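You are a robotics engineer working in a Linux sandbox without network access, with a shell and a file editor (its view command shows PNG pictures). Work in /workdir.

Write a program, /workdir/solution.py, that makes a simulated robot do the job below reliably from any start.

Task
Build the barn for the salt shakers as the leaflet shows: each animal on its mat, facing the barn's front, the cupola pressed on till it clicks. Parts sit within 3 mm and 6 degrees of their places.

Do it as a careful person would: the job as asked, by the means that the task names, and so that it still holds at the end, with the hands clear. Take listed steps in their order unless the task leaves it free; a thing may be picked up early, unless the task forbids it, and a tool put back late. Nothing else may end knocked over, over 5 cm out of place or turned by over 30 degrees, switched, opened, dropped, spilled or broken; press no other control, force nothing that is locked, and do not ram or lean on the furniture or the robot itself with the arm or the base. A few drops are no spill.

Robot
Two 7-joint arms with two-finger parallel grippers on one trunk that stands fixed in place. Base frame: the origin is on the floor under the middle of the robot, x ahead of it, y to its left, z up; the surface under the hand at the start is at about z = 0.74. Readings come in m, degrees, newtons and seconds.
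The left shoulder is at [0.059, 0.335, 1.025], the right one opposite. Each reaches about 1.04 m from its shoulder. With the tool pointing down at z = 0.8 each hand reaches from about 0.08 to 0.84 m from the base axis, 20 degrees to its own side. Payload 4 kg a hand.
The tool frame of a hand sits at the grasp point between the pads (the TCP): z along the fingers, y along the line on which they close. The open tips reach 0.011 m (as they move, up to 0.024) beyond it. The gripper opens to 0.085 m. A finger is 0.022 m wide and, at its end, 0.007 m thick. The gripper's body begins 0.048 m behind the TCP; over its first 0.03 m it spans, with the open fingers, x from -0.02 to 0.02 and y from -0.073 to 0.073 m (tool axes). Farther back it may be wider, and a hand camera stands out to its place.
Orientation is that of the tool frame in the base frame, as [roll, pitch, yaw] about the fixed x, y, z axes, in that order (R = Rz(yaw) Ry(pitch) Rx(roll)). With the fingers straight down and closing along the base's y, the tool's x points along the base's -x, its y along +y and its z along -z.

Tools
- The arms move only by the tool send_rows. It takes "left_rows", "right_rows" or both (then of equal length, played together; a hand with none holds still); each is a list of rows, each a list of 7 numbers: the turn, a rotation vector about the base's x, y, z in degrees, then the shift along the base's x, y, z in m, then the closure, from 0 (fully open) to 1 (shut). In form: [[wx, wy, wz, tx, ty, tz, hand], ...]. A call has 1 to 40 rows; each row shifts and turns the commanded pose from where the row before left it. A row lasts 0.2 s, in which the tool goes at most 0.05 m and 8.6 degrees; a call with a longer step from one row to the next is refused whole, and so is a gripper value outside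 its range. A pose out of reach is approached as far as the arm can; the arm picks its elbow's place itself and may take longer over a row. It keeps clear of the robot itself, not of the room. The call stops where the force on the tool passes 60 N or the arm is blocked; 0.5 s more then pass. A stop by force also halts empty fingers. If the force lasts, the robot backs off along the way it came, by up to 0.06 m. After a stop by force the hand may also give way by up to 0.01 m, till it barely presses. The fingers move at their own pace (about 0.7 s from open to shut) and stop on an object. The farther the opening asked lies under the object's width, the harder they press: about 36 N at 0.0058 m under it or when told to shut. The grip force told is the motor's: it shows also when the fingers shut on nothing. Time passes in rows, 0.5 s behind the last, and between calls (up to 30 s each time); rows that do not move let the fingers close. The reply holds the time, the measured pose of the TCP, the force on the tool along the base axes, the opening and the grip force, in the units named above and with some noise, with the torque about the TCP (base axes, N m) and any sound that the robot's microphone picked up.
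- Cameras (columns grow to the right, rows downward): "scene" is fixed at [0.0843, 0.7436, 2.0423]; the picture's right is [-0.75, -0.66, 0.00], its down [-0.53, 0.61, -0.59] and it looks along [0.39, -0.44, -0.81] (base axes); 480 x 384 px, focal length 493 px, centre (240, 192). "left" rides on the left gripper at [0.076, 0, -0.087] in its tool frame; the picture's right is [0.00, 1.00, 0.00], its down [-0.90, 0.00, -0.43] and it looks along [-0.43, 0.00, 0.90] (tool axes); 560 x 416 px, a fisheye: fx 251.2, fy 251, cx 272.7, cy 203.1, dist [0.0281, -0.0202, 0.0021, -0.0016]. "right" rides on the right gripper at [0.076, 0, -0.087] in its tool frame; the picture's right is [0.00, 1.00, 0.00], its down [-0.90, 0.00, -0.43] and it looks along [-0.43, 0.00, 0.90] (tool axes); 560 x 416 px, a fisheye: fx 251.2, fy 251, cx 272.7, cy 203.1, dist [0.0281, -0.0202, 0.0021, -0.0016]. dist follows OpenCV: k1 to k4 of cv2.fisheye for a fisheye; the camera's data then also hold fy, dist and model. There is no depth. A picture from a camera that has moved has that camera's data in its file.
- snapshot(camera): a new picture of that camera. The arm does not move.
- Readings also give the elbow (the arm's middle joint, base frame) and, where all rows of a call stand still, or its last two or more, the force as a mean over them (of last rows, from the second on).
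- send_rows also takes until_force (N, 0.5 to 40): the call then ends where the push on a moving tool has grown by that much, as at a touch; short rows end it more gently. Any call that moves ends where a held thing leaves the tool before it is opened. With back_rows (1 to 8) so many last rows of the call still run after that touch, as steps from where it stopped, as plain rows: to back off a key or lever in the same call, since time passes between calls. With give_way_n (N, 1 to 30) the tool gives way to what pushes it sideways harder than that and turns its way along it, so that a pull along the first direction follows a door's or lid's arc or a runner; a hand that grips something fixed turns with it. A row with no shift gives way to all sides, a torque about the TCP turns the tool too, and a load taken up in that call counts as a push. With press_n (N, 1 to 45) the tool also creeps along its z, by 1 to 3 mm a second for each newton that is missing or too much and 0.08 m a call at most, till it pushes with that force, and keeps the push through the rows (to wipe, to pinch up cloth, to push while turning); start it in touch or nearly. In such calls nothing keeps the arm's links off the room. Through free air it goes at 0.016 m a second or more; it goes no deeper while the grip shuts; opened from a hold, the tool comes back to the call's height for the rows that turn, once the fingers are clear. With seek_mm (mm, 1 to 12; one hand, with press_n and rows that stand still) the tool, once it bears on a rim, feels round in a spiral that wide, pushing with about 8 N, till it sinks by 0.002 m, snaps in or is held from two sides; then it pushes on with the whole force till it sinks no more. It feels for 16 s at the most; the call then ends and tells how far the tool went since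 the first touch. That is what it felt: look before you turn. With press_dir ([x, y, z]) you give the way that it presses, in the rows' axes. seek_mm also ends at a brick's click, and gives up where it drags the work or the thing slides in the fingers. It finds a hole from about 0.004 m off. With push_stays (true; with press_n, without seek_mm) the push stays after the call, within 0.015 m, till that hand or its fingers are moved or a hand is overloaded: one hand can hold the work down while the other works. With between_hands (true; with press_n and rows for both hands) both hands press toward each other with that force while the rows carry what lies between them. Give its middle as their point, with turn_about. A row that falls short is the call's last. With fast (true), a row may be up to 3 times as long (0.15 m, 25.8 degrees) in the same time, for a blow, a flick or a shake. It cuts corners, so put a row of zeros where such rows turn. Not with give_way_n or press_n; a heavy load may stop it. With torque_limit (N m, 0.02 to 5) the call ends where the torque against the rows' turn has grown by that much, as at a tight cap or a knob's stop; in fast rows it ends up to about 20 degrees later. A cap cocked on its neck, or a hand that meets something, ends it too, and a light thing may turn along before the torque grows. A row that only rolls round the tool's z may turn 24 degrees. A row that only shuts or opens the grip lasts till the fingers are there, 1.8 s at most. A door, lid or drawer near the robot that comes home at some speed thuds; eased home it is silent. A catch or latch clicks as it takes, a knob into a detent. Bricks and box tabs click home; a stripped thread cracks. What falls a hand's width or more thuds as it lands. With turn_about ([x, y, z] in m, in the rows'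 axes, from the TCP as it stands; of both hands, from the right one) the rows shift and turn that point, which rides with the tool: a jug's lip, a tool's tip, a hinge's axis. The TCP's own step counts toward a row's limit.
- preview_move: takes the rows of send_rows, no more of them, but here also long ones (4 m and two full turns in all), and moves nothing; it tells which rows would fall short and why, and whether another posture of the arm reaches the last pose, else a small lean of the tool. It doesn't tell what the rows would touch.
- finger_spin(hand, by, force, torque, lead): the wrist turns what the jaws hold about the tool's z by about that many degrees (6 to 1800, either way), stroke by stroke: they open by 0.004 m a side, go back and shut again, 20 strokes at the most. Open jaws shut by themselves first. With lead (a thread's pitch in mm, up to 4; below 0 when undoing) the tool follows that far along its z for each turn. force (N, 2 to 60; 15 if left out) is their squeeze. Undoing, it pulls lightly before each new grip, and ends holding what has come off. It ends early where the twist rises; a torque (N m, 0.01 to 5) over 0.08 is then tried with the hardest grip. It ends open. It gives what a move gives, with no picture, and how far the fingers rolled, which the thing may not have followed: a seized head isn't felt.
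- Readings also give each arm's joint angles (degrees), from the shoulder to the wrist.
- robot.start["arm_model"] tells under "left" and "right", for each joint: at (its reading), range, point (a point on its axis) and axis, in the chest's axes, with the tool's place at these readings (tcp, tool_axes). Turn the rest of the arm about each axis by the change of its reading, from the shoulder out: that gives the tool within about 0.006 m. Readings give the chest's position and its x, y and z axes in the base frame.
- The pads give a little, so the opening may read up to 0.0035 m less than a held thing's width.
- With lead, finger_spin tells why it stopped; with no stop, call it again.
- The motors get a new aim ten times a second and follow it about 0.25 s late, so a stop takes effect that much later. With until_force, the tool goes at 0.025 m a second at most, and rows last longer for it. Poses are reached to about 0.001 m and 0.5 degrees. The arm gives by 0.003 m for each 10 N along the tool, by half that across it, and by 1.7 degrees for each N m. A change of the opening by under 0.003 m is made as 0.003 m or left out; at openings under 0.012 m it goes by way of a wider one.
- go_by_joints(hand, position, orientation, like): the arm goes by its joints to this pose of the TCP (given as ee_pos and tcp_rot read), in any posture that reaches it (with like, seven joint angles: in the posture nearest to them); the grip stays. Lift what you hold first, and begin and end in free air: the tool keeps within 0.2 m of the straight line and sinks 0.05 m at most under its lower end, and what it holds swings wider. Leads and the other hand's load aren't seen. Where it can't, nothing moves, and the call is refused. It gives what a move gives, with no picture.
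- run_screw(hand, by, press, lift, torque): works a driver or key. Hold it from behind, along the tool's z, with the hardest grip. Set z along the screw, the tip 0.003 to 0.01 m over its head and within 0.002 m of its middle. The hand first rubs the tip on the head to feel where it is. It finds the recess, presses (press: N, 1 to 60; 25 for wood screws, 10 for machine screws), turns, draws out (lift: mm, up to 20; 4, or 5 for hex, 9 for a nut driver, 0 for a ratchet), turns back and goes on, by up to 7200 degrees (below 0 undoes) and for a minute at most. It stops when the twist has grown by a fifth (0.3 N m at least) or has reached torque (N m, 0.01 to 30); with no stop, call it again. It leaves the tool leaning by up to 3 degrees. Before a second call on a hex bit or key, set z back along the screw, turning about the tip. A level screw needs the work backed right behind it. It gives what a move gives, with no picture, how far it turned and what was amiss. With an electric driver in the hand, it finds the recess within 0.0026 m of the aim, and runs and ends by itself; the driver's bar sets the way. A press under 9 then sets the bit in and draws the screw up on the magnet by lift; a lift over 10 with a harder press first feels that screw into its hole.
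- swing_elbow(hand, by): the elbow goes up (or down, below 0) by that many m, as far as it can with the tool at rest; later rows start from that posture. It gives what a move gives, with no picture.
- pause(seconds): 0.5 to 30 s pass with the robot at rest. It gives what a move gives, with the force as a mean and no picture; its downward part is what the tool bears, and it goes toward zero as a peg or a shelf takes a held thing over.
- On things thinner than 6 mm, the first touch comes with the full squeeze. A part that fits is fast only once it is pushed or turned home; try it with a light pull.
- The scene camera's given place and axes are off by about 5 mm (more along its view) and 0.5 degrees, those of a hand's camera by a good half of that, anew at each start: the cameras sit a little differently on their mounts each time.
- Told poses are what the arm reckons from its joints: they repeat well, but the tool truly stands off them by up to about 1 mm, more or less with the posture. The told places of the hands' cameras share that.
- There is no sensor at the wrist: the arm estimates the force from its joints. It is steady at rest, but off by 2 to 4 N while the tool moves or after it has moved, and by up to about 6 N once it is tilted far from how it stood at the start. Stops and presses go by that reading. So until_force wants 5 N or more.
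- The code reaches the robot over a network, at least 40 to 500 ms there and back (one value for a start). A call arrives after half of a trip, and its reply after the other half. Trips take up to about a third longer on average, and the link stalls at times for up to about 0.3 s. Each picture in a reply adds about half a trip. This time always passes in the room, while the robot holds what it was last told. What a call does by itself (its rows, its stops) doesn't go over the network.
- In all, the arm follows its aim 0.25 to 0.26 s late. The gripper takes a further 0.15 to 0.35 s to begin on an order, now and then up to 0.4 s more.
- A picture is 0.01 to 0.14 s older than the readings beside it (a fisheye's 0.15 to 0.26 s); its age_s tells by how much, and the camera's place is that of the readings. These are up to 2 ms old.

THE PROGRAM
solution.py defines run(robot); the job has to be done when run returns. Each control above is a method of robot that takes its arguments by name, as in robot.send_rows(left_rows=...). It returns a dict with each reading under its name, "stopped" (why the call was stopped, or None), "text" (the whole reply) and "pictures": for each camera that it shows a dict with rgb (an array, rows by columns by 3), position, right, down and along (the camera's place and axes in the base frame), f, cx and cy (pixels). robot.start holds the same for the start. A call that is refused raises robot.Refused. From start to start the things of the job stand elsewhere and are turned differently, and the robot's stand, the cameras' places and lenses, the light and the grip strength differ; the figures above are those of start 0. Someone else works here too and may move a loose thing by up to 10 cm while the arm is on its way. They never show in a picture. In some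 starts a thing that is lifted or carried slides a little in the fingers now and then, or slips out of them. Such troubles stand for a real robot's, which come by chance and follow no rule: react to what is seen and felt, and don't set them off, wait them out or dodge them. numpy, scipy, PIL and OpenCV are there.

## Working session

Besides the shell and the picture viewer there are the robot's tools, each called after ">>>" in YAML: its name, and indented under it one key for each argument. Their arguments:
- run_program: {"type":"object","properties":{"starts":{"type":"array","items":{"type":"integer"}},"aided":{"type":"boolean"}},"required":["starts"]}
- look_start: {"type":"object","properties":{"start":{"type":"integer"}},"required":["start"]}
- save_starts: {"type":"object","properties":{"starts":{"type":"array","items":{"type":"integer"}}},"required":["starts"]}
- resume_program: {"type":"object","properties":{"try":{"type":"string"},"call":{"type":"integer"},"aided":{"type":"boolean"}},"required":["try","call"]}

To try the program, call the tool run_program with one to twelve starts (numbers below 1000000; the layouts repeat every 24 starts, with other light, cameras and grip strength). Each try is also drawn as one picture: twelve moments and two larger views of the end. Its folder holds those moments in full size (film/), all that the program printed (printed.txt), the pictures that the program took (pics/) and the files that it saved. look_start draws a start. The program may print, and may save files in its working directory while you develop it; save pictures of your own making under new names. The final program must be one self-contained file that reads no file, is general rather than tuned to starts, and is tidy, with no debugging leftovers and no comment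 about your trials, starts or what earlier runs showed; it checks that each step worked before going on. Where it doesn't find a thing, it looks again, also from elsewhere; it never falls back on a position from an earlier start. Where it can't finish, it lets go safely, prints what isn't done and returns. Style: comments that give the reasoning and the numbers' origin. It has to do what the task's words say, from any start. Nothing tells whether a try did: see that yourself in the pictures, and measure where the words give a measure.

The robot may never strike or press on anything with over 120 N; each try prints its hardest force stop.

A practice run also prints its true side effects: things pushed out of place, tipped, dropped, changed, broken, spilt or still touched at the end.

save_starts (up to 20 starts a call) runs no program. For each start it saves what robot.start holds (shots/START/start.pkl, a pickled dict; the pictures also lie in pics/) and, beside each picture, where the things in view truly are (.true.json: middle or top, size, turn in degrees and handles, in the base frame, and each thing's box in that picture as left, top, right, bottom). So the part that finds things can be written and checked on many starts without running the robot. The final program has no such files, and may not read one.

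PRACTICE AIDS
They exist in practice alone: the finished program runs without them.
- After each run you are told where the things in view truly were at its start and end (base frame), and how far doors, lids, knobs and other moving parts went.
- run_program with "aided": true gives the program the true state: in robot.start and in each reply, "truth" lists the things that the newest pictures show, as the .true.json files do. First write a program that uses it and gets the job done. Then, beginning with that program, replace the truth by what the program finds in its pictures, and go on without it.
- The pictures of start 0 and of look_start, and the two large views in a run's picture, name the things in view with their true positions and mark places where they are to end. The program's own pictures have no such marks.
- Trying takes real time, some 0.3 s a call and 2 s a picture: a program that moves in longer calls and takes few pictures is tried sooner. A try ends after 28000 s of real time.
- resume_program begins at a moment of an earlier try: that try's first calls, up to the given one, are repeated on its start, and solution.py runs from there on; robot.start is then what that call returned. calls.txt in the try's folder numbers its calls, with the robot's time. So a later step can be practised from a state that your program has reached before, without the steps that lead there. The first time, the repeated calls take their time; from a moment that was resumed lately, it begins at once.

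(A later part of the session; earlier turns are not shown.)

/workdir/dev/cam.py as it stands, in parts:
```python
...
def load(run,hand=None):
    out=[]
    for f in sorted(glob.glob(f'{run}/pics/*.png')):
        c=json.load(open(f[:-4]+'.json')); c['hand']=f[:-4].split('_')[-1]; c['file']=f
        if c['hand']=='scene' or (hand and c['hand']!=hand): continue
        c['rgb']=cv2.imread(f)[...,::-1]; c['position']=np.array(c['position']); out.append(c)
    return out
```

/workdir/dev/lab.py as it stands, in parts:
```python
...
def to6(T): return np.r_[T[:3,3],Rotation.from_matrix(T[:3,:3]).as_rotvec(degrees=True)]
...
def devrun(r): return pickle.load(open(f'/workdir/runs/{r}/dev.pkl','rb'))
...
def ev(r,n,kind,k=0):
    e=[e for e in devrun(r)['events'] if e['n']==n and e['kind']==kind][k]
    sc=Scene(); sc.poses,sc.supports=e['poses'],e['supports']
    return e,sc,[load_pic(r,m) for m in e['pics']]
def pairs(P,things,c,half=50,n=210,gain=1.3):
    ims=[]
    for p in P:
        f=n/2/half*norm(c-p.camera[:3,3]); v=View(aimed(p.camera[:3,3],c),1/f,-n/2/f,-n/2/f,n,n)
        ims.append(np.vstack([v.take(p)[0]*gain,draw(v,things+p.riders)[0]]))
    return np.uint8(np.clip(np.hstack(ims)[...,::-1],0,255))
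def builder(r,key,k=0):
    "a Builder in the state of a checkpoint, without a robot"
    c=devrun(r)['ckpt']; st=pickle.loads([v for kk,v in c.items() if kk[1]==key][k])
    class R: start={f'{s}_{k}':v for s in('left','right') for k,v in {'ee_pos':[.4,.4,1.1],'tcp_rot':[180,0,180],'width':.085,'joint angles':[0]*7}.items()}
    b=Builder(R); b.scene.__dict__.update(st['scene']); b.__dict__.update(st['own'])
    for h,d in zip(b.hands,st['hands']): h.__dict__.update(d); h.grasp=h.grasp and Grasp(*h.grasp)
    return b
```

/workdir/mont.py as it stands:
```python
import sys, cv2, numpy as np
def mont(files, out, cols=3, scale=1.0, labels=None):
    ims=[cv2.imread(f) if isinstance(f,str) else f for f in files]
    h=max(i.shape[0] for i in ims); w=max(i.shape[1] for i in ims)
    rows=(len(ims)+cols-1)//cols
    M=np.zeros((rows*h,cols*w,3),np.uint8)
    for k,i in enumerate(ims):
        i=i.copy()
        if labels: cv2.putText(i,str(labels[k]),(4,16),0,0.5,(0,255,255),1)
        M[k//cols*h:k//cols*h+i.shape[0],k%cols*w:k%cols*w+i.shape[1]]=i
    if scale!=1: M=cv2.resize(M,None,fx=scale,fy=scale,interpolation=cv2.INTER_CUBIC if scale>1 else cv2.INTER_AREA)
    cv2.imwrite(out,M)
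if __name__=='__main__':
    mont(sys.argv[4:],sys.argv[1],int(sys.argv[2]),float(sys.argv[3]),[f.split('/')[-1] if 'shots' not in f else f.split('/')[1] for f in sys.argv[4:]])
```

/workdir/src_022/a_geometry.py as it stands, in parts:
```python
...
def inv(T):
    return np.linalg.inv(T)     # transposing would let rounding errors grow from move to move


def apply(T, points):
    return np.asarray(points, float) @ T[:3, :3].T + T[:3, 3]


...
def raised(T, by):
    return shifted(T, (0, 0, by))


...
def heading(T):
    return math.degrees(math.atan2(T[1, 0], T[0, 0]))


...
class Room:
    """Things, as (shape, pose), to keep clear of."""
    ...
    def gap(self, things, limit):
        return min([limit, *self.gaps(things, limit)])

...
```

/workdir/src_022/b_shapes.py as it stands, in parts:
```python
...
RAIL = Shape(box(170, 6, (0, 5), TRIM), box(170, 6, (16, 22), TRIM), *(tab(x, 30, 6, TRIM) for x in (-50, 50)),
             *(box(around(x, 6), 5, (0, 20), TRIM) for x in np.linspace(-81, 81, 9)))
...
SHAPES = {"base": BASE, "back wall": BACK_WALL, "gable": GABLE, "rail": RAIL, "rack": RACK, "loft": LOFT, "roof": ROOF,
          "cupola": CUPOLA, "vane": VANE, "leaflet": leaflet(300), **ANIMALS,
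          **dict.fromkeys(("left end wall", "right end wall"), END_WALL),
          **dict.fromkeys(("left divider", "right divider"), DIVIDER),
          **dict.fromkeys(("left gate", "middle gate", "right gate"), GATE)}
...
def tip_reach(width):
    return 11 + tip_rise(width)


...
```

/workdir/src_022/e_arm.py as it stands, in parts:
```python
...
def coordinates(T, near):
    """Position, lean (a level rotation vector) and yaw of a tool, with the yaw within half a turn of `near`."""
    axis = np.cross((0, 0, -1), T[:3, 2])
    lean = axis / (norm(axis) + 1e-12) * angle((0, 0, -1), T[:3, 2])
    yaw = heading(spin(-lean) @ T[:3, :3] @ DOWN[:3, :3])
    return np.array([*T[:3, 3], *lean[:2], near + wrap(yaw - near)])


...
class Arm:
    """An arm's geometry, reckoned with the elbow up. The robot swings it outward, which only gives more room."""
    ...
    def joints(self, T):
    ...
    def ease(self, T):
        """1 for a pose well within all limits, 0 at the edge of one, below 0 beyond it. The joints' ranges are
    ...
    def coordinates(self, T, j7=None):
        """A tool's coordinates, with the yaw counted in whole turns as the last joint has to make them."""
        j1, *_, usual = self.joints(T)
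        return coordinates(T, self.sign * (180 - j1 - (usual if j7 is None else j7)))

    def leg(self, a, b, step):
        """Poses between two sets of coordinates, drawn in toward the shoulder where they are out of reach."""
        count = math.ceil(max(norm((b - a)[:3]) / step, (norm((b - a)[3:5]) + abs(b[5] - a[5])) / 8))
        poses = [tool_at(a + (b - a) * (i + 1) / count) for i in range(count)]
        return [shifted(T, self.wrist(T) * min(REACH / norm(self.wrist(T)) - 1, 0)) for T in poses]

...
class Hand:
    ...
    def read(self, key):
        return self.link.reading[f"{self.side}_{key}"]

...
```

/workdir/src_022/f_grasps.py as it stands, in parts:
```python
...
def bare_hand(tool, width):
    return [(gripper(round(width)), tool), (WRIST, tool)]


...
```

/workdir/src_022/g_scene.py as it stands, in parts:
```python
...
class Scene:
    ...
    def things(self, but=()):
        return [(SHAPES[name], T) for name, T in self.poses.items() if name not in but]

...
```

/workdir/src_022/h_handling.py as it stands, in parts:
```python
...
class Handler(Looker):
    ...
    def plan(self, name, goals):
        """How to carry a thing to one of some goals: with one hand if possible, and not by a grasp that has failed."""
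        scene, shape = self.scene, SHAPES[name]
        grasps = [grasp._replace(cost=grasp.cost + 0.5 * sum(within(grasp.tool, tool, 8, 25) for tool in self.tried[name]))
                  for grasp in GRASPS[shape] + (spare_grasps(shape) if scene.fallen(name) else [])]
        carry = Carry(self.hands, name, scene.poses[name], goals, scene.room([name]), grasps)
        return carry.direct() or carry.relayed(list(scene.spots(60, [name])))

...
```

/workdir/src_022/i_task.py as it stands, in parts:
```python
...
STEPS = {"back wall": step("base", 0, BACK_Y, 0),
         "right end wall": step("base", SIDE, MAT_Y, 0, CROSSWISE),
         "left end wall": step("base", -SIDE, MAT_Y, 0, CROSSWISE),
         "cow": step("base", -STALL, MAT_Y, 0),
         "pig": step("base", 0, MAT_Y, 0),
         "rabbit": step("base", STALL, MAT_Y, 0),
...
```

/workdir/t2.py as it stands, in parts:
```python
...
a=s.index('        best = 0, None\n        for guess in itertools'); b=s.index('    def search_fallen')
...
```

View /workdir/runs/022_start49/film.png

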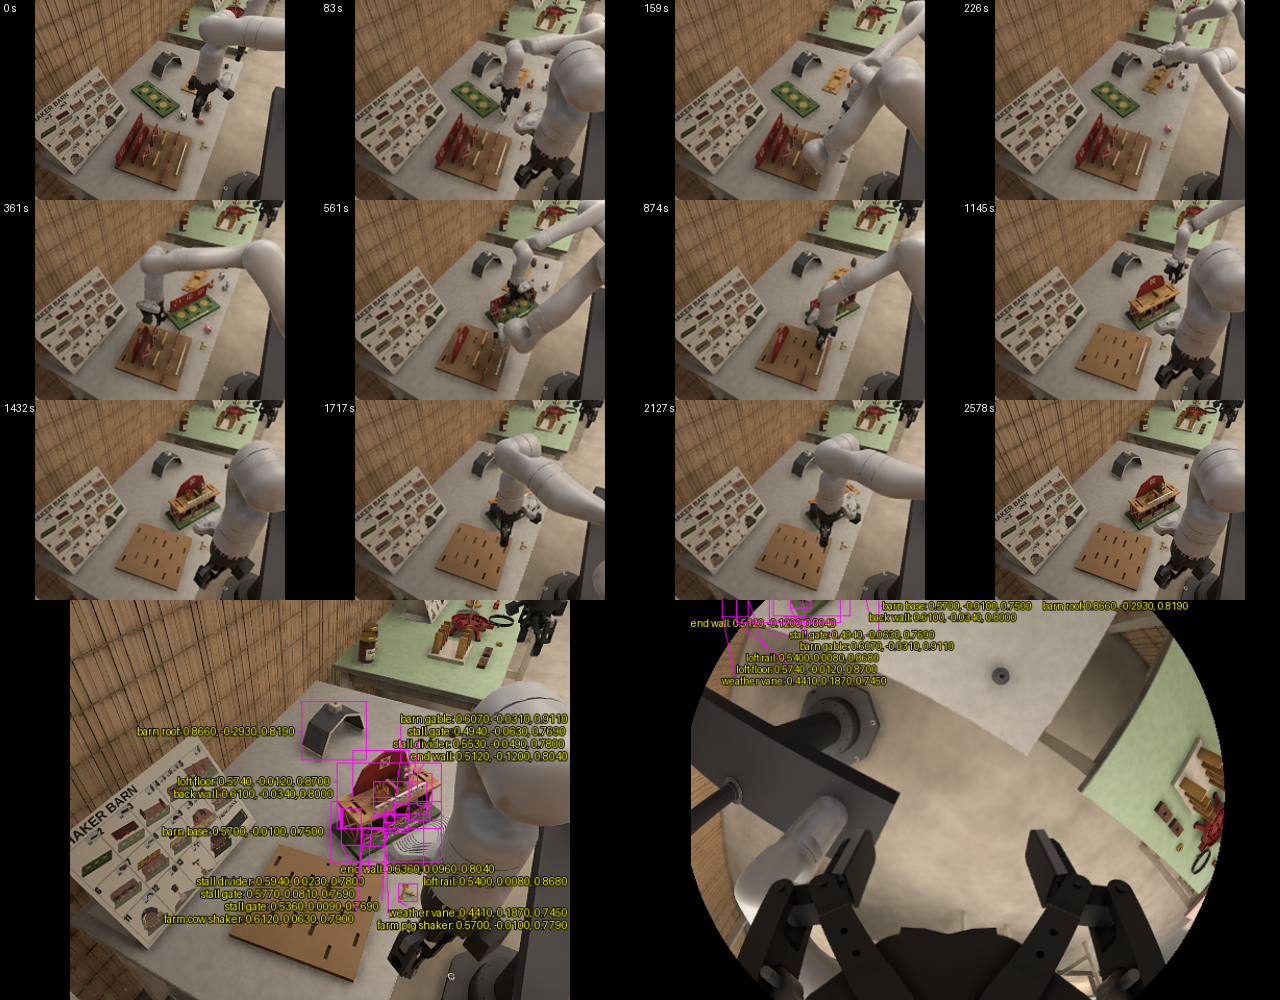

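```bash
cd /workdir && cat dev/mock.py dev/jitter.py; python - <<'E'
exec(open('dev/lab.py').read())
np.set_printoptions(precision=0,suppress=True,linewidth=250)
names=['rack','base','loft','roof','cow','pig','rabbit','hen','owl','cupola','vane']
print(names)
for n in range(24):
    P=pickle.load(open(f'dev/layouts/{n}.pkl','rb')); P=P if isinstance(P,dict) else P[0]
    print(n,' '.join('%4.0f %4.0f %4.0f|'%(*P[k][:2,3],heading(P[k])) if k in('rack','base','loft','roof') else '%4.0f %4.0f|'%tuple(P[k][:2,3]) for k in names))
E
sed -n 1,60p src/b_shapes.py | head -5; grep -n "RACK_PLACES\|^SHAPES\|^SMALL\|WRIST_BACK\|UPPER_ARM" -A2 src/b_shapes.py | head -50
```

```text
"kinematic mock with perfect vision: tests the planning alone. usage: python dev/mock.py layouts..."
exec(open('/workdir/dev/lab.py').read())
import traceback
class Fake:
    class Refused(Exception): pass
    def __init__(s,n):
        st=pickle.load(open(f'/workdir/shots/{n}/start.pkl','rb')); s.start={k:v for k,v in st.items() if k!='pictures'}; s.r=dict(s.start); s.T={}; s.t=0; s.calls=0; s.w={}
        for h in('left','right'): s.T[h]=pose(*np.array(st[h+'_ee_pos'])*1000,*st[h+'_tcp_rot'][::-1])
    def upd(s,h):
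        T=s.T[h]; s.r=dict(s.r); s.r[h+'_ee_pos']=T[:3,3]/1000; s.r[h+'_tcp_rot']=Rotation.from_matrix(T[:3,:3]).as_euler('xyz',degrees=True)
        s.r[h+'_joint angles']=Arm(h).joints(T)
    def pause(s,seconds): return s.r
    def go_by_joints(s,hand,position,orientation,like):
        s.T[hand]=pose(*np.array(position)*1000,*orientation[::-1]); s.upd(hand); s.r['stopped']=None; s.r['text']=''; return s.r
    def send_rows(s,left_rows=None,right_rows=None,until_force=None,**kw):
        h='left' if left_rows else 'right'; s.calls+=1; s.t+=0.7
        for r in left_rows or right_rows:
            assert norm(r[3:6])<=0.05 and norm(r[:3])<=8.6,r
            s.T[h]=frame(s.T[h][:3,3]+np.array(r[3:6])*1000,spin(r[:3])@s.T[h][:3,:3]); s.t+=max(.2,norm(r[3:6])/.025 if until_force else 0)
        s.upd(h); s.r[h+'_width']=s.w.get(h,0)/1000 if r[6]==1 else OPEN*(1-r[6])/1000; s.r['stopped']=None; s.r['text']='heard: snap'
        if r[6]<1: s.w[h]=0
        return s.r
TB='-t' in sys.argv
class Pic:
    def __init__(s,cam): s.camera=cam; s.riders=[]
class M(Builder):
    def survey(s):
        for h in s.hands: h.unfold()
        o=layout(s.n)
        if s.n in LEAF: o['leaflet']=pose(*LEAF[s.n][:2],746,LEAF[s.n][2],roll=-30)
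        for k in RESTS:
            if k in o: s.scene.enter(k,pose(*o[k][:2,3],yaw=heading(o[k]))@RESTS[k][0])
        s.scene.refit=s.scene.shows=lambda *a,**k:True
    def picture(s,hand,shot=None): s.pics+=1; return Pic(hand.pose@hand.mount)
    def measure(s,name,guesses,pictures,*a):
        if len(pictures)<2: s.log.append('ONEVIEW')
        return 0.9,guesses[0]
    def lower(s,hand,tool,support): hand.feel(between(hand.aim,tool,2,2)); return True
    def grip(s,name,where,hand,grasp,way):
        old=hand.feel; oo=hand.open_to
        def open_to(w): s.link.robot.w[hand.side]=(grasp.settled or grasp).width; oo(w)
        hand.open_to=open_to
        if grasp.felt:
            g=where()@grasp.tool; up=where()[:3,:3]@grasp.up; hand.feel=lambda path,force=7:old([T for T in path if (T-g)[:3,3]@up>=-.5],force)
        super().grip(name,where,hand,grasp,way); hand.__dict__.pop('feel',None); del hand.open_to; s.way=way
    def recover(s,e):
        if TB: traceback.print_exception(e)
        pickle.dump((s.scene.__dict__|dict(refit=None,shows=None),[(h.aim,h.load,h.grasp and tuple(h.grasp),h.width) for h in s.hands]),open(f'/workdir/v/fail{s.n}.pkl','wb')); raise RuntimeError('%s: %s'%(s.job,e))
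    def carry(s,name,goals,support=None,plan=None):
        start=s.scene.poses[name]; t=time.time(); room=s.scene.room([name]); super().carry(name,goals,support,plan); p=s.errand.plan; g=goals()[p.goal]
        q=p.then or p; w1=access(name,start,p.grasp,room); w2=access(name,g,q.grasp,room); tip=lambda p:apply(p.grasp.tool,(0,0,tip_reach(p.grasp.width))).round()
        lean=lambda T,p:angle((T@p.grasp.tool)[:3,2],(0,0,-1))
        s.log.append('%-14s %s tip%s w%.0f lean %2.0f/%2.0f ease %.1f/%.1f margin %.1f/%.1f cost %.1f to %s'%(name,p.hand.side[0],tip(p),p.grasp.width,lean(start,p),lean(g,q),p.hand.arm.ease(start@p.grasp.tool),q.hand.arm.ease(g@q.grasp.tool),w1.margin,w2.margin,p.cost,xyy(g).round()))
        if p.then: s.log.append('   RELAY tip%s at %s leans %.0f/%.0f ease %.1f/%.1f margin %.1f'%(tip(q),p.meeting[:3,3].round(),lean(p.meeting,p),lean(p.meeting,q),*(x.hand.arm.ease(p.meeting@x.grasp.tool) for x in (p,q)),s.way.margin))
        s.costs.append((round(p.cost,1),name+'*'*bool(p.then)))
LEAF={0:(790,440,-80),12:(795,437,-93),1:(900,360,-90),3:(790,400,-90),4:(850,400,-85),8:(760,500,-90),16:(748,400,-87)}
def make(n):
    b=M(Fake(n)); b.n=n; b.log=[]; b.costs=[]; b.pics=0; return b
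if __name__=='__main__':
  V='-v' in sys.argv; import io
  for n in [int(a) for a in sys.argv[1:] if a[0]!='-']:
    b=make(n); f=b.link.robot; t=time.time(); res='OK'
    try:
        with contextlib.redirect_stdout(io.StringIO()): b.build()
    except RuntimeError as e: res='FAIL %s'%e
    except Exception: res=traceback.format_exc()
    if V: print('\n'.join(b.log))
    print(n,res,'base',xyy(b.scene.poses.get('base',I4)).round(),'moves',len(b.costs),'oneview',b.log.count('ONEVIEW'),'sim %.0fs calls %d pics %d cpu %.0fs'%(f.t,f.calls,b.pics,time.time()-t),[(float(c),k) for c,k in sorted(b.costs)[-3:] if c>2],flush=True)
    pickle.dump(b.scene.poses,open(f'/workdir/v/end{n}.pkl','wb'))
"mock with jittered poses (as other starts of a layout measure them), and with things moved by someone. python dev/jitter.py seed count"
import sys; sys.argv,args=sys.argv[:1],sys.argv[1:]
src=open('/workdir/dev/mock.py').read().split("if __name__")[0]; exec(src)
import io
_layout=layout
for seed in range(int(args[0]),int(args[0])+int(args[1])):
    rng=np.random.default_rng(seed); n=seed%24
    def layout(n):
        o=_layout(n)
        for k in RESTS:
            if k in o: o[k]=pose(*o[k][:2,3]+rng.normal(0,1,2),o[k][2,3],heading(o[k])+rng.normal(0,0.7 if k not in SMALL else 2))
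        return o
    b=make(n); f=b.link.robot; t=time.time(); res='OK'
    def find(name): b.log.append('FIND')
    b.find=find
    try:
        with contextlib.redirect_stdout(io.StringIO()): b.build()
    except RuntimeError as e: res='FAIL %s'%e
    except Exception: res=traceback.format_exc()
    print(seed,n,res,'base',xyy(b.scene.poses.get('base',I4)).round(),'moves',len(b.costs),'shoves',b.log.count('FIND'),'cpu %.0fs'%(time.time()-t),[(float(c),k) for c,k in sorted(b.costs)[-3:] if c>3],flush=True)
['rack', 'base', 'loft', 'roof', 'cow', 'pig', 'rabbit', 'hen', 'owl', 'cupola', 'vane']
0  548  380  -85|  678   -3  152|  532 -290   83|  809 -313   99|  543  164|  466   53|  418 -237|  437  -99|  448  -19|  420 -385|  680  160|
1  635  321  -84|  811    0  -22|  642 -285   88|  865 -293   73|  597   64|  508   45|  457 -272|  543 -255|  499  -53|  500 -513|  433  185|
2  553  274  -91|  799 -107  -37|  554 -374   89|  845 -347  161|  513  -96|  527   -8|  436 -368|  425 -244|  480 -172|  442 -437|  742  567|
3  572  394  -89|  761  -14   40|  490 -291   90|  780 -328   97|  558   76|  354   62|  371 -300|  343  -77|  479   60|  399 -376|  535  217|
4  592  269  -78|  872  -88  127|  632 -382   83|  819 -409  103|  596   36|  467  -50|  479 -385|  446 -256|  632  -63|  487 -518|  624 -152|
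5  619  331  -85|  846   23   34|  608 -249   92|  784 -312   60|  615  -13|  508   10|  458 -354|  448  -94|  578   59|  493 -504|  572  532|
6  621  290  -92|  701  -37  178|  598 -375   83|  872 -261  100|  497   -8|  419  -13|  464 -347|  409  -85|  494 -103|  474 -572|  529 -192|
7  594  347  -91|  718   27   97|  571 -294   94|  717 -290   86|  451   24|  561  133|  458 -266|  466 -141|  466  -47|  392 -248|  422  158|
8  569  448 -102|  560   73  -92|  489 -240  -90|  742 -275  148|  430   74|  426  161|  376 -218|  359  -97|  428   -1|  382 -344|  695   69|
9  663  384 -108|  731  -60 -179|  598 -324   90|  783 -390   84|  649   83|  567   49|  464 -318|  460 -254|  506 -120|  489 -439|  729  119|
10  680  237  -93|  758 -120 -147|  626 -434   91|  844 -414  -41|  501  -93|  540   19|  455 -414|  514 -314|  473 -163|  473 -549|  484  172|
11  537  296  -88|  668  -65    3|  502 -377   88|  672 -283   75|  437  -12|  528   68|  378 -273|  353 -207|  467 -160|  350 -393|  336  378|
12  582  394  -90|  777   68   -5|  534 -240   89|  787 -187   76|  545   -8|  450   76|  423 -257|  423 -136|  558  121|  402 -351|  416  292|
13  537  434  -91|  690   60 -176|  527 -357   90|  791 -310  -16|  428   43|  508  189|  400 -321|  414 -129|  491 -103|  407 -410|  465  120|
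14  606  302  -86|  746  -60   -9|  610 -357   95|  897 -276   -1|  614   79|  485   -5|  507 -290|  466 -213|  495 -142|  456 -580|  510   53|
15  537  282  -96|  560  -45  -84|  490 -393   87|  707 -353   77|  375 -103|  444   90|  385 -338|  376 -242|  372 -169|  367 -432|  714 -119|
16  491  378  -94|  500   50  -91|  432 -362   87|  629 -229  136|  341   54|  363  135|  330 -286|  397 -166|  335  -31|  303 -360|  617   30|
17  548  264  -94|  687 -128 -176|  525 -450   90|  788 -341   86|  559   42|  485   -2|  424 -301|  440 -230|  487 -124|  425 -411|  401 -150|
18  559  219  -87|  739 -158  -16|  490 -398   91|  695 -402  -35|  524  -60|  450  -40|  371 -373|  450 -203|  374  -60|  376 -563|  355  226|
19  648  324 -116|  816  -71   77|  594 -362   93|  769 -386   96|  468    1|  507   84|  472 -287|  583 -138|  482 -109|  447 -399|  628   67|
20  536  292  -99|  702  -51   -1|  554 -293   82|  778 -387  -68|  509   -9|  467   93|  437 -314|  402 -165|  422  -24|  444 -386|  739   92|
21  429  336  -92|  621  -20  -13|  451 -390   89|  644 -357   81|  446  157|  393   79|  310 -325|  315 -231|  416  -60|  325 -395|  314   31|
22  525  246  -90|  573  -79  -97|  544 -423  112|  849 -191  -58|  392  -97|  428   48|  372 -334|  389 -236|  375 -162|  358 -432|  477  455|
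23  586  226  -96|  840 -134  180|  603 -444  -84|  892 -408  -59|  481  -70|  565  -23|  483 -389|  605 -250|  455 -206|  480 -519|  603 -111|


# ----------------------------------------------------------------------------
# The kit, measured with the hand cameras.
# ----------------------------------------------------------------------------
93:RACK_PLACES = {"back wall": (0, 125), "gable": (0, 75), "left end wall": (-55, 25), "right end wall": (55, 25),
94-               "left divider": (-55, -25), "right divider": (55, -25),
95-               "left gate": (-98, -75), "middle gate": (0, -75), "right gate": (98, -75), "rail": (0, -125)}
--
161:SMALL = (*ANIMALS, "cupola", "vane")
162:SHAPES = {"base": BASE, "back wall": BACK_WALL, "gable": GABLE, "rail": RAIL, "rack": RACK, "loft": LOFT, "roof": ROOF,
163-          "cupola": CUPOLA, "vane": VANE, "leaflet": leaflet(300), **ANIMALS,
164-          **dict.fromkeys(("left end wall", "right end wall"), END_WALL),
--
219:UPPER_ARM, FOREARM, WRIST_BACK = 420, 315, 311      # shoulder to elbow to wrist to TCP, from the arm's model
220:LINKS = [Shape(lathe([(52, -45), (52, length + 45)], SHELL, sides=10)) for length in (UPPER_ARM, FOREARM)]
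```

```bash
cd /workdir && cat > t.py <<'E'
exec(open('dev/lab.py').read())
r='022_start49'
e,sc,P=ev(r,486,'measure')
(n,side),cam,tool,w,op,ow=[m for m in e['pics'] if m[0][1]=='left'][0]
goal=sc.poses['base']@STEPS['rail'].places[0]; T=goal@inv(e['T'])@tool
print('tool in goal',to6(inv(goal)@T), apply(inv(goal)@T,(0,0,tip_reach(6))))
for k in ('hen','owl','loft','gable'):
    print(k,[round(Room([(SHAPES[k],sc.poses[k])]).gap(bare_hand(raised(T,u),6),15),1) for u in (0,3,6,10,20)], [round(Room([(SHAPES[k],sc.poses[k])]).gap([(RAIL,raised(goal,u))],15),1) for u in (0,3,6,10,20)])
b=builder(r,'rail'); p=b.plan('rail',[goal]); T0=goal@p.grasp.tool; print(to6(p.grasp.tool),[ (k,round(Room([(SHAPES[k],sc.poses[k])]).gap(bare_hand(T0,6),15),1)) for k in ('hen','owl','loft','gable')])
e,sc,P=ev(r,538,'search',2); e2,sc2,P2=ev(r,543,'search',2)
c=sc.poses['hen'][:3,3]+(0,0,10)
cv2.imwrite('v/a.png',np.hstack([pairs([p],sc.things(['hen']),c,80,250) for p in P2]))
E
python t.py; cat src/d_search.py
```

```text
tool in goal [-22.48  -0.04  41.1   -0.09 166.57   0.04] [-16.81  -0.03  17.32]
hen [np.float64(-2.1), np.float64(-0.3), np.float64(-0.1), np.float64(1.8), np.float64(6.4)] [15, 15, 15, 15, np.float64(14.2)]
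owl [15, 15, 15, 15, 15] [15, 15, 15, 15, 15]
loft [np.float64(6.4), np.float64(6.4), np.float64(6.4), np.float64(7.2), np.float64(10.7)] [np.float64(-2.0), np.float64(-5.0), np.float64(-4.0), np.float64(0.0), np.float64(10.0)]
gable [np.float64(10.6), np.float64(11.9), np.float64(11.9), np.float64(14.2), 15] [15, 15, 15, 15, 15]
[-16.     0.    33.44   0.   180.     0.  ] [('hen', np.float64(4.8)), ('owl', 15), ('loft', np.float64(3.9)), ('gable', np.float64(10.4))]


# ----------------------------------------------------------------------------
# Search: slide drawings of a thing over a picture that has been bent into a
# view straight down. Such a view changes slowly with the thing's distance from
# the point under the camera and not at all with its bearing, so one set of
# drawings serves a whole ring of tiles.
# ----------------------------------------------------------------------------

TILE = 80       # px; a drawing takes the middle half, which leaves half a tile to slide over


def overhead(origin, drop, grain, ahead, size):
    """A view straight down with pixels of `grain` mm at `drop` below, centred `ahead` along x."""
    half = grain * (size - 1) / 2
    return View(frame(origin, np.diag([1, -1, -1])), grain / drop, (ahead - half) / drop, -half / drop, size, size)


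def spectrum(edge_image, weight):
    return fft.rfft2(np.dstack([edge_image, weight]).transpose(2, 0, 1))


def unexplained(picture, view, known):
    """The picture's edges in a view, less those that the known things account for."""
    rgb, inside = view.take(picture)
    colour, _, owner = draw(view, known + picture.riders)
    seen, drawn = edges(rgb, 1.0), edges(colour, 1.2)
    both, drawn2 = (cv2.GaussianBlur((e * drawn).sum(2), (0, 0), 1.5) for e in (seen, drawn))
    seen -= np.clip(both / (drawn2 + 0.02), 0, 1.5)[..., None] * drawn
    return seen * ~grown(~inside | (owner >= len(known)), 2)[..., None]


class Pattern:
    """The looks of a group of (shape, pose) parts in one way of resting on the table."""

    def __init__(self, parts, rest):
        corners = np.concatenate([apply(rest @ place, shape.corners) for shape, place in parts])
        self.middle = (corners.min(0) + corners.max(0)) / 2
        self.radius = norm(np.ptp(corners, axis=0)) / 2
        self.parts, self.centred = parts, shifted(rest, -self.middle)
        self.grain = max(2.2, self.radius / 20)
        self.turns = 24 if self.radius < 60 else 40
        # Tiles lie half a tile apart, or closer for a thing so tall that its looks change quickly.
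        self.stride = TILE // 2 if np.ptp(corners[:, 2]) < 200 else 6
        self.drawn = {}

    def drawings(self, drop, ahead):
        """Spectra of the group's edges and outline, turned step by step, `ahead` of a camera."""
        if (drop, ahead) in self.drawn:
            return self.drawn[drop, ahead]
        view = overhead((0, 0, drop), drop, self.grain, ahead, TILE).finer(2)
        spectra = []
        for yaw in np.arange(self.turns) * 360 / self.turns:
            T = pose(ahead, yaw=yaw) @ self.centred
            colour, _, owner = draw(view, [(shape, T @ place) for shape, place in self.parts])
            e = edges(cv2.resize(colour, (TILE, TILE), interpolation=cv2.INTER_AREA), 1.1)
            spectra.append(spectrum(e / norm(e), np.float32(grown(owner[::2, ::2] >= 0, 2))).conj())
        return self.drawn.setdefault((drop, ahead), np.complex64(spectra))

    def sightings(self, picture, known, centre, reach):
        """(score, pose) of the best match in each tile of a picture within reach of a centre."""
        origin = picture.camera[:3, 3]
        drop, span = origin[2] - self.middle[2], self.grain * self.stride
        if drop < 60:
            return []
        # Look out to where the table is seen at 35 degrees.
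        rings = int(min(1.4 * drop, norm(centre[:2] - origin[:2]) + reach) / span + 1.5)
        size = 2 * rings * self.stride + TILE
        seen = unexplained(picture, overhead(origin, drop, self.grain, 0, size), known)
        shifts = np.arange(-self.stride // 2, self.stride // 2 + 1)
        found = []
        for ring in range(rings):
            bearings = math.ceil(2 * math.pi * (ring + 0.3)) if ring else 1
            for bearing in np.arange(bearings) * 360 / bearings:
                tile = pose(*origin[:2], self.middle[2], bearing) @ pose(ring * span)
                if norm(tile[:2, 3] - centre[:2]) > reach + 0.7 * span or not picture.shows(tile[:3, 3]):
                    continue
                turn = tile[:2, :2].T          # the picture's rows run against y
                start = (size - 1) / 2 + turn @ (np.array([ring * self.stride, 0]) - (TILE - 1) / 2)
                across, down = (cv2.warpAffine(seen[..., k:k + 3], np.c_[turn, start], (TILE, TILE),
                                               flags=cv2.INTER_LINEAR | cv2.WARP_INVERSE_MAP) for k in (0, 3))
                e = np.dstack([a * across + b * down for a, b in np.float32(turn.T)])
                product = spectrum(e, (e * e).sum(2)) * self.drawings(1.2 ** round(math.log(drop, 1.2)), ring * span)
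                both, energy = (fft.irfft2(p)[:, shifts][:, :, shifts] for p in (product[:, :6].sum(1), product[:, 6]))
                score = both / np.sqrt(np.abs(energy) + 20)
                step, row, column = np.unravel_index(score.argmax(), score.shape)
                T = tile @ pose(self.grain * shifts[column], -self.grain * shifts[row], yaw=step * 360 / self.turns)
                if norm(T[:2, 3] - centre[:2]) < reach:
                    found.append((float(score.max()), T @ self.centred))
        return found


def candidates(parts, rests, pictures, known, centre, reach):
    """Likely poses, best first, each with the place of the camera that saw it.
    A sighting counts more where another picture agrees with it."""
    found = []
    for rest in rests:
        pattern = Pattern(parts, rest)
        found += [(score, index, T) for index, picture in enumerate(pictures)
                  for score, T in pattern.sightings(picture, known, centre, reach)]
    found = sorted(found, key=lambda f: -f[0])[:60]
    close = max(12, pattern.radius / 6)

    def backing(index, T):
        return max((s for s, i, U in found if i != index and norm(U[:3, 3] - T[:3, 3]) < close), default=0)
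    kept = []
    for _, index, T in sorted(found, key=lambda f: -f[0] - 0.5 * backing(*f[1:])):
        if not any(within(T, U, close, 25) for U, _ in kept):
            kept.append((T, pictures[index].camera[:3, 3]))
    return kept


def presence(things, pictures, others, doubt=0):
    """How well (-1 to 1) the things account for what the others leave unexplained where they stand.
    The less of them the pictures show, the nearer this is to `doubt`."""
    sums = np.zeros(3)
    for picture in pictures:
        view = framing(picture, things, 1.5)
        if view is None:
            continue
        rgb, inside = view.take(picture)
        (without, _, hider), (colour, _, owner) = (draw(view, picture.riders + others + more) for more in ([], things))
        seen, without, drawn = edges(rgb, 0.8), edges(without, 1.1), edges(colour, 1.1)
        change = ((drawn - without) ** 2).sum(2) > 0.05
        change &= ~grown(~inside | (owner >= 0) & (owner < len(picture.riders)), 2)
        seen, drawn = (seen - 0.8 * without)[change], (drawn - without)[change]
        sums += (seen * drawn).sum(), (seen * seen).sum(), (drawn * drawn).sum()
    # The 25 is the strength of a few mm of edge: a scrap that happens to fit proves nothing.
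    return (sums[0] + 25 * doubt) / math.sqrt((sums[1] + 25) * (sums[2] + 25))
```

View /workdir/v/a.png

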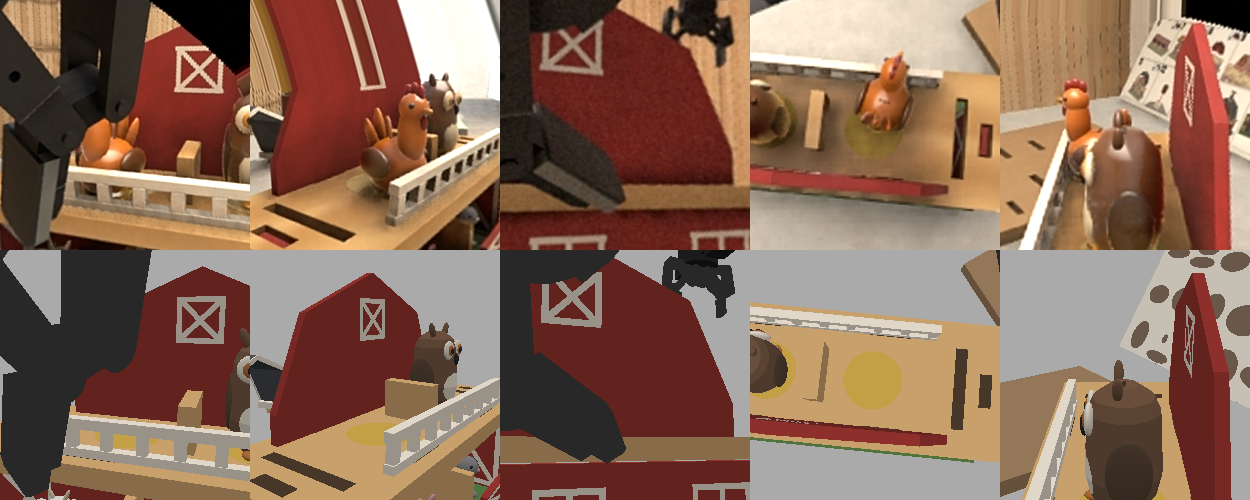

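```bash
cd /workdir && cat > t.py <<'E'
exec(open('dev/lab.py').read())
np.set_printoptions(precision=0,suppress=True,linewidth=250)
def tools(r,side):
    o={}
    for e in devrun(r)['events']:
        for (n,s),cam,tool,w,op,ow in e['pics']:
            if s==side: o[n]=tool
    return o
for r,side,n in (('022_start67','right',459),('022_start49','right',509),('020_start51','right',99),('022_start45','left',198),('020_start65','left',177),('022_start56','right',34)):
    T=tools(r,side); ks=sorted(T); k=min(k for k in ks if k>=n-1); j=ks[ks.index(k)-1]; arm=Arm(side)
    print(r,j,k)
    for l in open(f'runs/{r}/log.txt'):
        if j-4<=int(l.split()[0])<=k and f'   . {side[0]}' in l: print('   ',l[:140].rstrip())
    a,b=arm.coordinates(T[j]),arm.coordinates(T[k]); L=[T[j]]+arm.leg(a,b,36)
    for U in L[::3]+L[-1:]: print('      ',np.array(arm.joints(U)),'%.1f'%arm.ease(U))
E
python t.py
```

```text
022_start67 457 459
     458 1185.5    . r 18  [511.6  65.3 889.2] F [-0.2 -0.9  0.3] w85.3 q [  60   52   -7   74 -126  -74  124]
       [  19.   17.    0.  135. -113.   27.  165.] 0.3
       [  35.   18.    0.  127. -122.    3.  154.] -0.5
       [ 47.  23.   0. 116.  54.  20. -37.] 0.6
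       [ 56.  32.   0. 102.  50.  40. -45.] 1.0
       [ 61.  44.   0.  85.  49.  59. -50.] 1.0
       [ 63.  52.   0.  72.  49.  72. -53.] 0.8
022_start49 507 509
     508 1422.9    . r 34  [465.3 -27.  980.4] F [-1.1 -0.5  1.4] w85.2 q [-37  46 -78 124 -86  -6 -48]
       [ 51.  15.   0. 122.  36.  19.  -5.] 0.6
       [ 48.  14.   0. 123.  27.  15. -14.] 0.3
       [ 44.  13.   0. 124.  10.  10. -15.] 0.0
       [ 40.  13.   0. 125. -22.   8.  -0.] -0.1
       [ 36.  13.   0. 126. -56.  10.  17.] 0.0
       [ 32.  13.   0. 126. -75.  14.  18.] 0.3
       [ 28.  14.   0. 126. -85.  19.   9.] 0.6
       [ 24.  15.   0. 126. -89.  25.  -4.] 1.0
       [ 20.  16.   0. 126. -92.  30. -19.] 1.0
       [ 17.  17.   0. 126. -93.  35. -35.] 1.0
       [ 14.  19.   0. 125. -94.  41. -53.] 1.0
       [ 14.  19.   0. 125. -94.  41. -53.] 1.0
020_start51 86 101
      88  257.1    . r 17  [ 370.1 -489.9 1111.1] F [1.8 0.7 0.9] w85.0 q [-79  12 -63  88  10  87  46]
      98  298.4    . r 40  [ 511.  -111.9  837.6] F [ 2.   0.3 -1.3] w85.0 q [ -40   68  -72  125  -64  -22 -157]
      99  299.9    . r 3  [ 510.9 -111.9  837.6] F [ 2.   0.3 -1.2] w85.0 q [ -40   68  -72  125  -64  -22 -157]
     100  301.5    . r 4  [ 508.4 -110.3  837.3] F [ 3.8  0.9 -1.7] w85.0 q [ -40   69  -72  125  -63  -23 -158]
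       [ 15.  28.   0. 104. -25.  41. -26.] 1.0
       [ 14.  28.   0. 107. -31.  37. -40.] 1.0
       [ 13.  28.   0. 109. -38.  34. -54.] 1.0
       [ 12.  29.   0. 112. -46.  32. -65.] 1.0
       [ 10.  29.   0. 115. -56.  30. -75.] 1.0
       [  9.  30.   0. 117. -66.  29. -84.] 1.0
       [  8.  31.   0. 119. -77.  30. -93.] 1.0
       [   7.   33.    0.  121.  -87.   31. -102.] 1.0
       [   6.   35.    0.  123.  -96.   34. -112.] 1.0
       [   5.   37.    0.  125. -103.   37. -124.] 0.7
       [   4.   38.    0.  126. -107.   40. -133.] 0.6
022_start45 186 197
     183  458.1    . l 1  [559.3 -25.7 792. ] F [-2.1  1.2  1.8] w50.4 q [ 23  59 -28  64  27  64 129]
     184  461.1    . l 12  [560.4 -25.8 860.9] F [-2.9  0.2 -0.8] w50.4 q [ 23  55 -30  60  25  72 131]
     187  468.9    . l 27  [ 370.5  490.8 1110.3] F [-2.2 -0.6 -0.1] w85.2 q [-21   5   7  90  -1  86  59]
     196  501.2    . l 27  [471.8  35.8 891.4] F [-2.1  2.9 -0.8] w85.2 q [ 91  38  64 130  55 -19  65]
       [ 36.  52.   0.  59.  -0.  70. 145.] 1.0
       [ 39.  35.   0.  94.  11.  35. 129.] 1.0
       [ 45.  26.   0. 121.  87.  15.  45.] 0.4
       [ 47.  25.   0. 128. 119.  22.   8.] 0.2
020_start65 164 178
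     166  436.6    . l 19  [ 369.9  490.2 1110.2] F [0.1 0.1 0.2] w85.3 q [-20   5   8  90  -1  86  59]
     175  468.9    . l 40  [ 444.4 -113.6  855.6] F [0.2 1.8 1.7] w85.3 q [ 87  42  44 114  76 -10 143]
     176  469.8    . l 1  [ 444.4 -113.5  855.5] F [0.2 1.9 1.8] w85.3 q [ 87  42  44 114  76 -10 143]
     177  471.3    . l 4  [ 445.3 -112.1  853.3] F [0.5 2.  1.7] w85.3 q [ 88  43  45 114  75 -11 144]
       [ 42.  19.   0. 108.  11.  35.  75.] 1.0
       [ 44.  21.   0. 110.  14.  30.  91.] 1.0
       [ 46.  22.   0. 111.  19.  26. 104.] 1.0
       [ 49.  24.   0. 112.  27.  21. 115.] 0.8
       [ 51.  26.   0. 112.  38.  18. 123.] 0.5
       [ 53.  29.   0. 113.  53.  15. 126.] 0.4
       [ 55.  31.   0. 113.  72.  15. 126.] 0.3
       [ 57.  34.   0. 112.  90.  16. 127.] 0.4
       [ 58.  36.   0. 112. 100.  17. 129.] 0.5
022_start56 20 33
      16   44.2    . r 13  [ 660.8  -31.2 1050.6] F [-0.5 -1.  -1.7] w85.2 q [ 22  41 -22  52  27  74 139]
      18   47.0    . r 9  [ 501.5  -31.2 1040.8] F [ 2.1 -2.3 -2. ] w85.2 q [ 21  34 -26  64  14  86 136]
      19   48.4    . r 4  [ 499.8  -29.6 1039.8] F [ 1.5 -1.8 -2.4] w85.2 q [ 21  34 -26  64  14  85 136]
      21   84.0    . r 23  [ 370.2 -489.4 1110.1] F [ 2.6 -1.7 -1.4] w85.2 q [-18   4  11  90  -1  85  59]
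      32  115.9    . r 21  [447.2 -28.5 867. ] F [ 2.3 -3.8 -0.7] w85.2 q [ 88  36  54 131  44 -14  30]
       [ 34.  32.   0.  63.  -0.  85. 145.] 1.0
       [ 37.  25.   0.  84.   3.  62. 128.] 1.0
       [ 41.  21.   0. 101.  11.  40. 105.] 1.0
       [ 45.  22.   0. 116.  38.  20.  61.] 0.7
       [ 50.  27.   0. 129. 116.  21. -36.] 0.3
       [ 50.  27.   0. 129. 116.  21. -36.] 0.3
```

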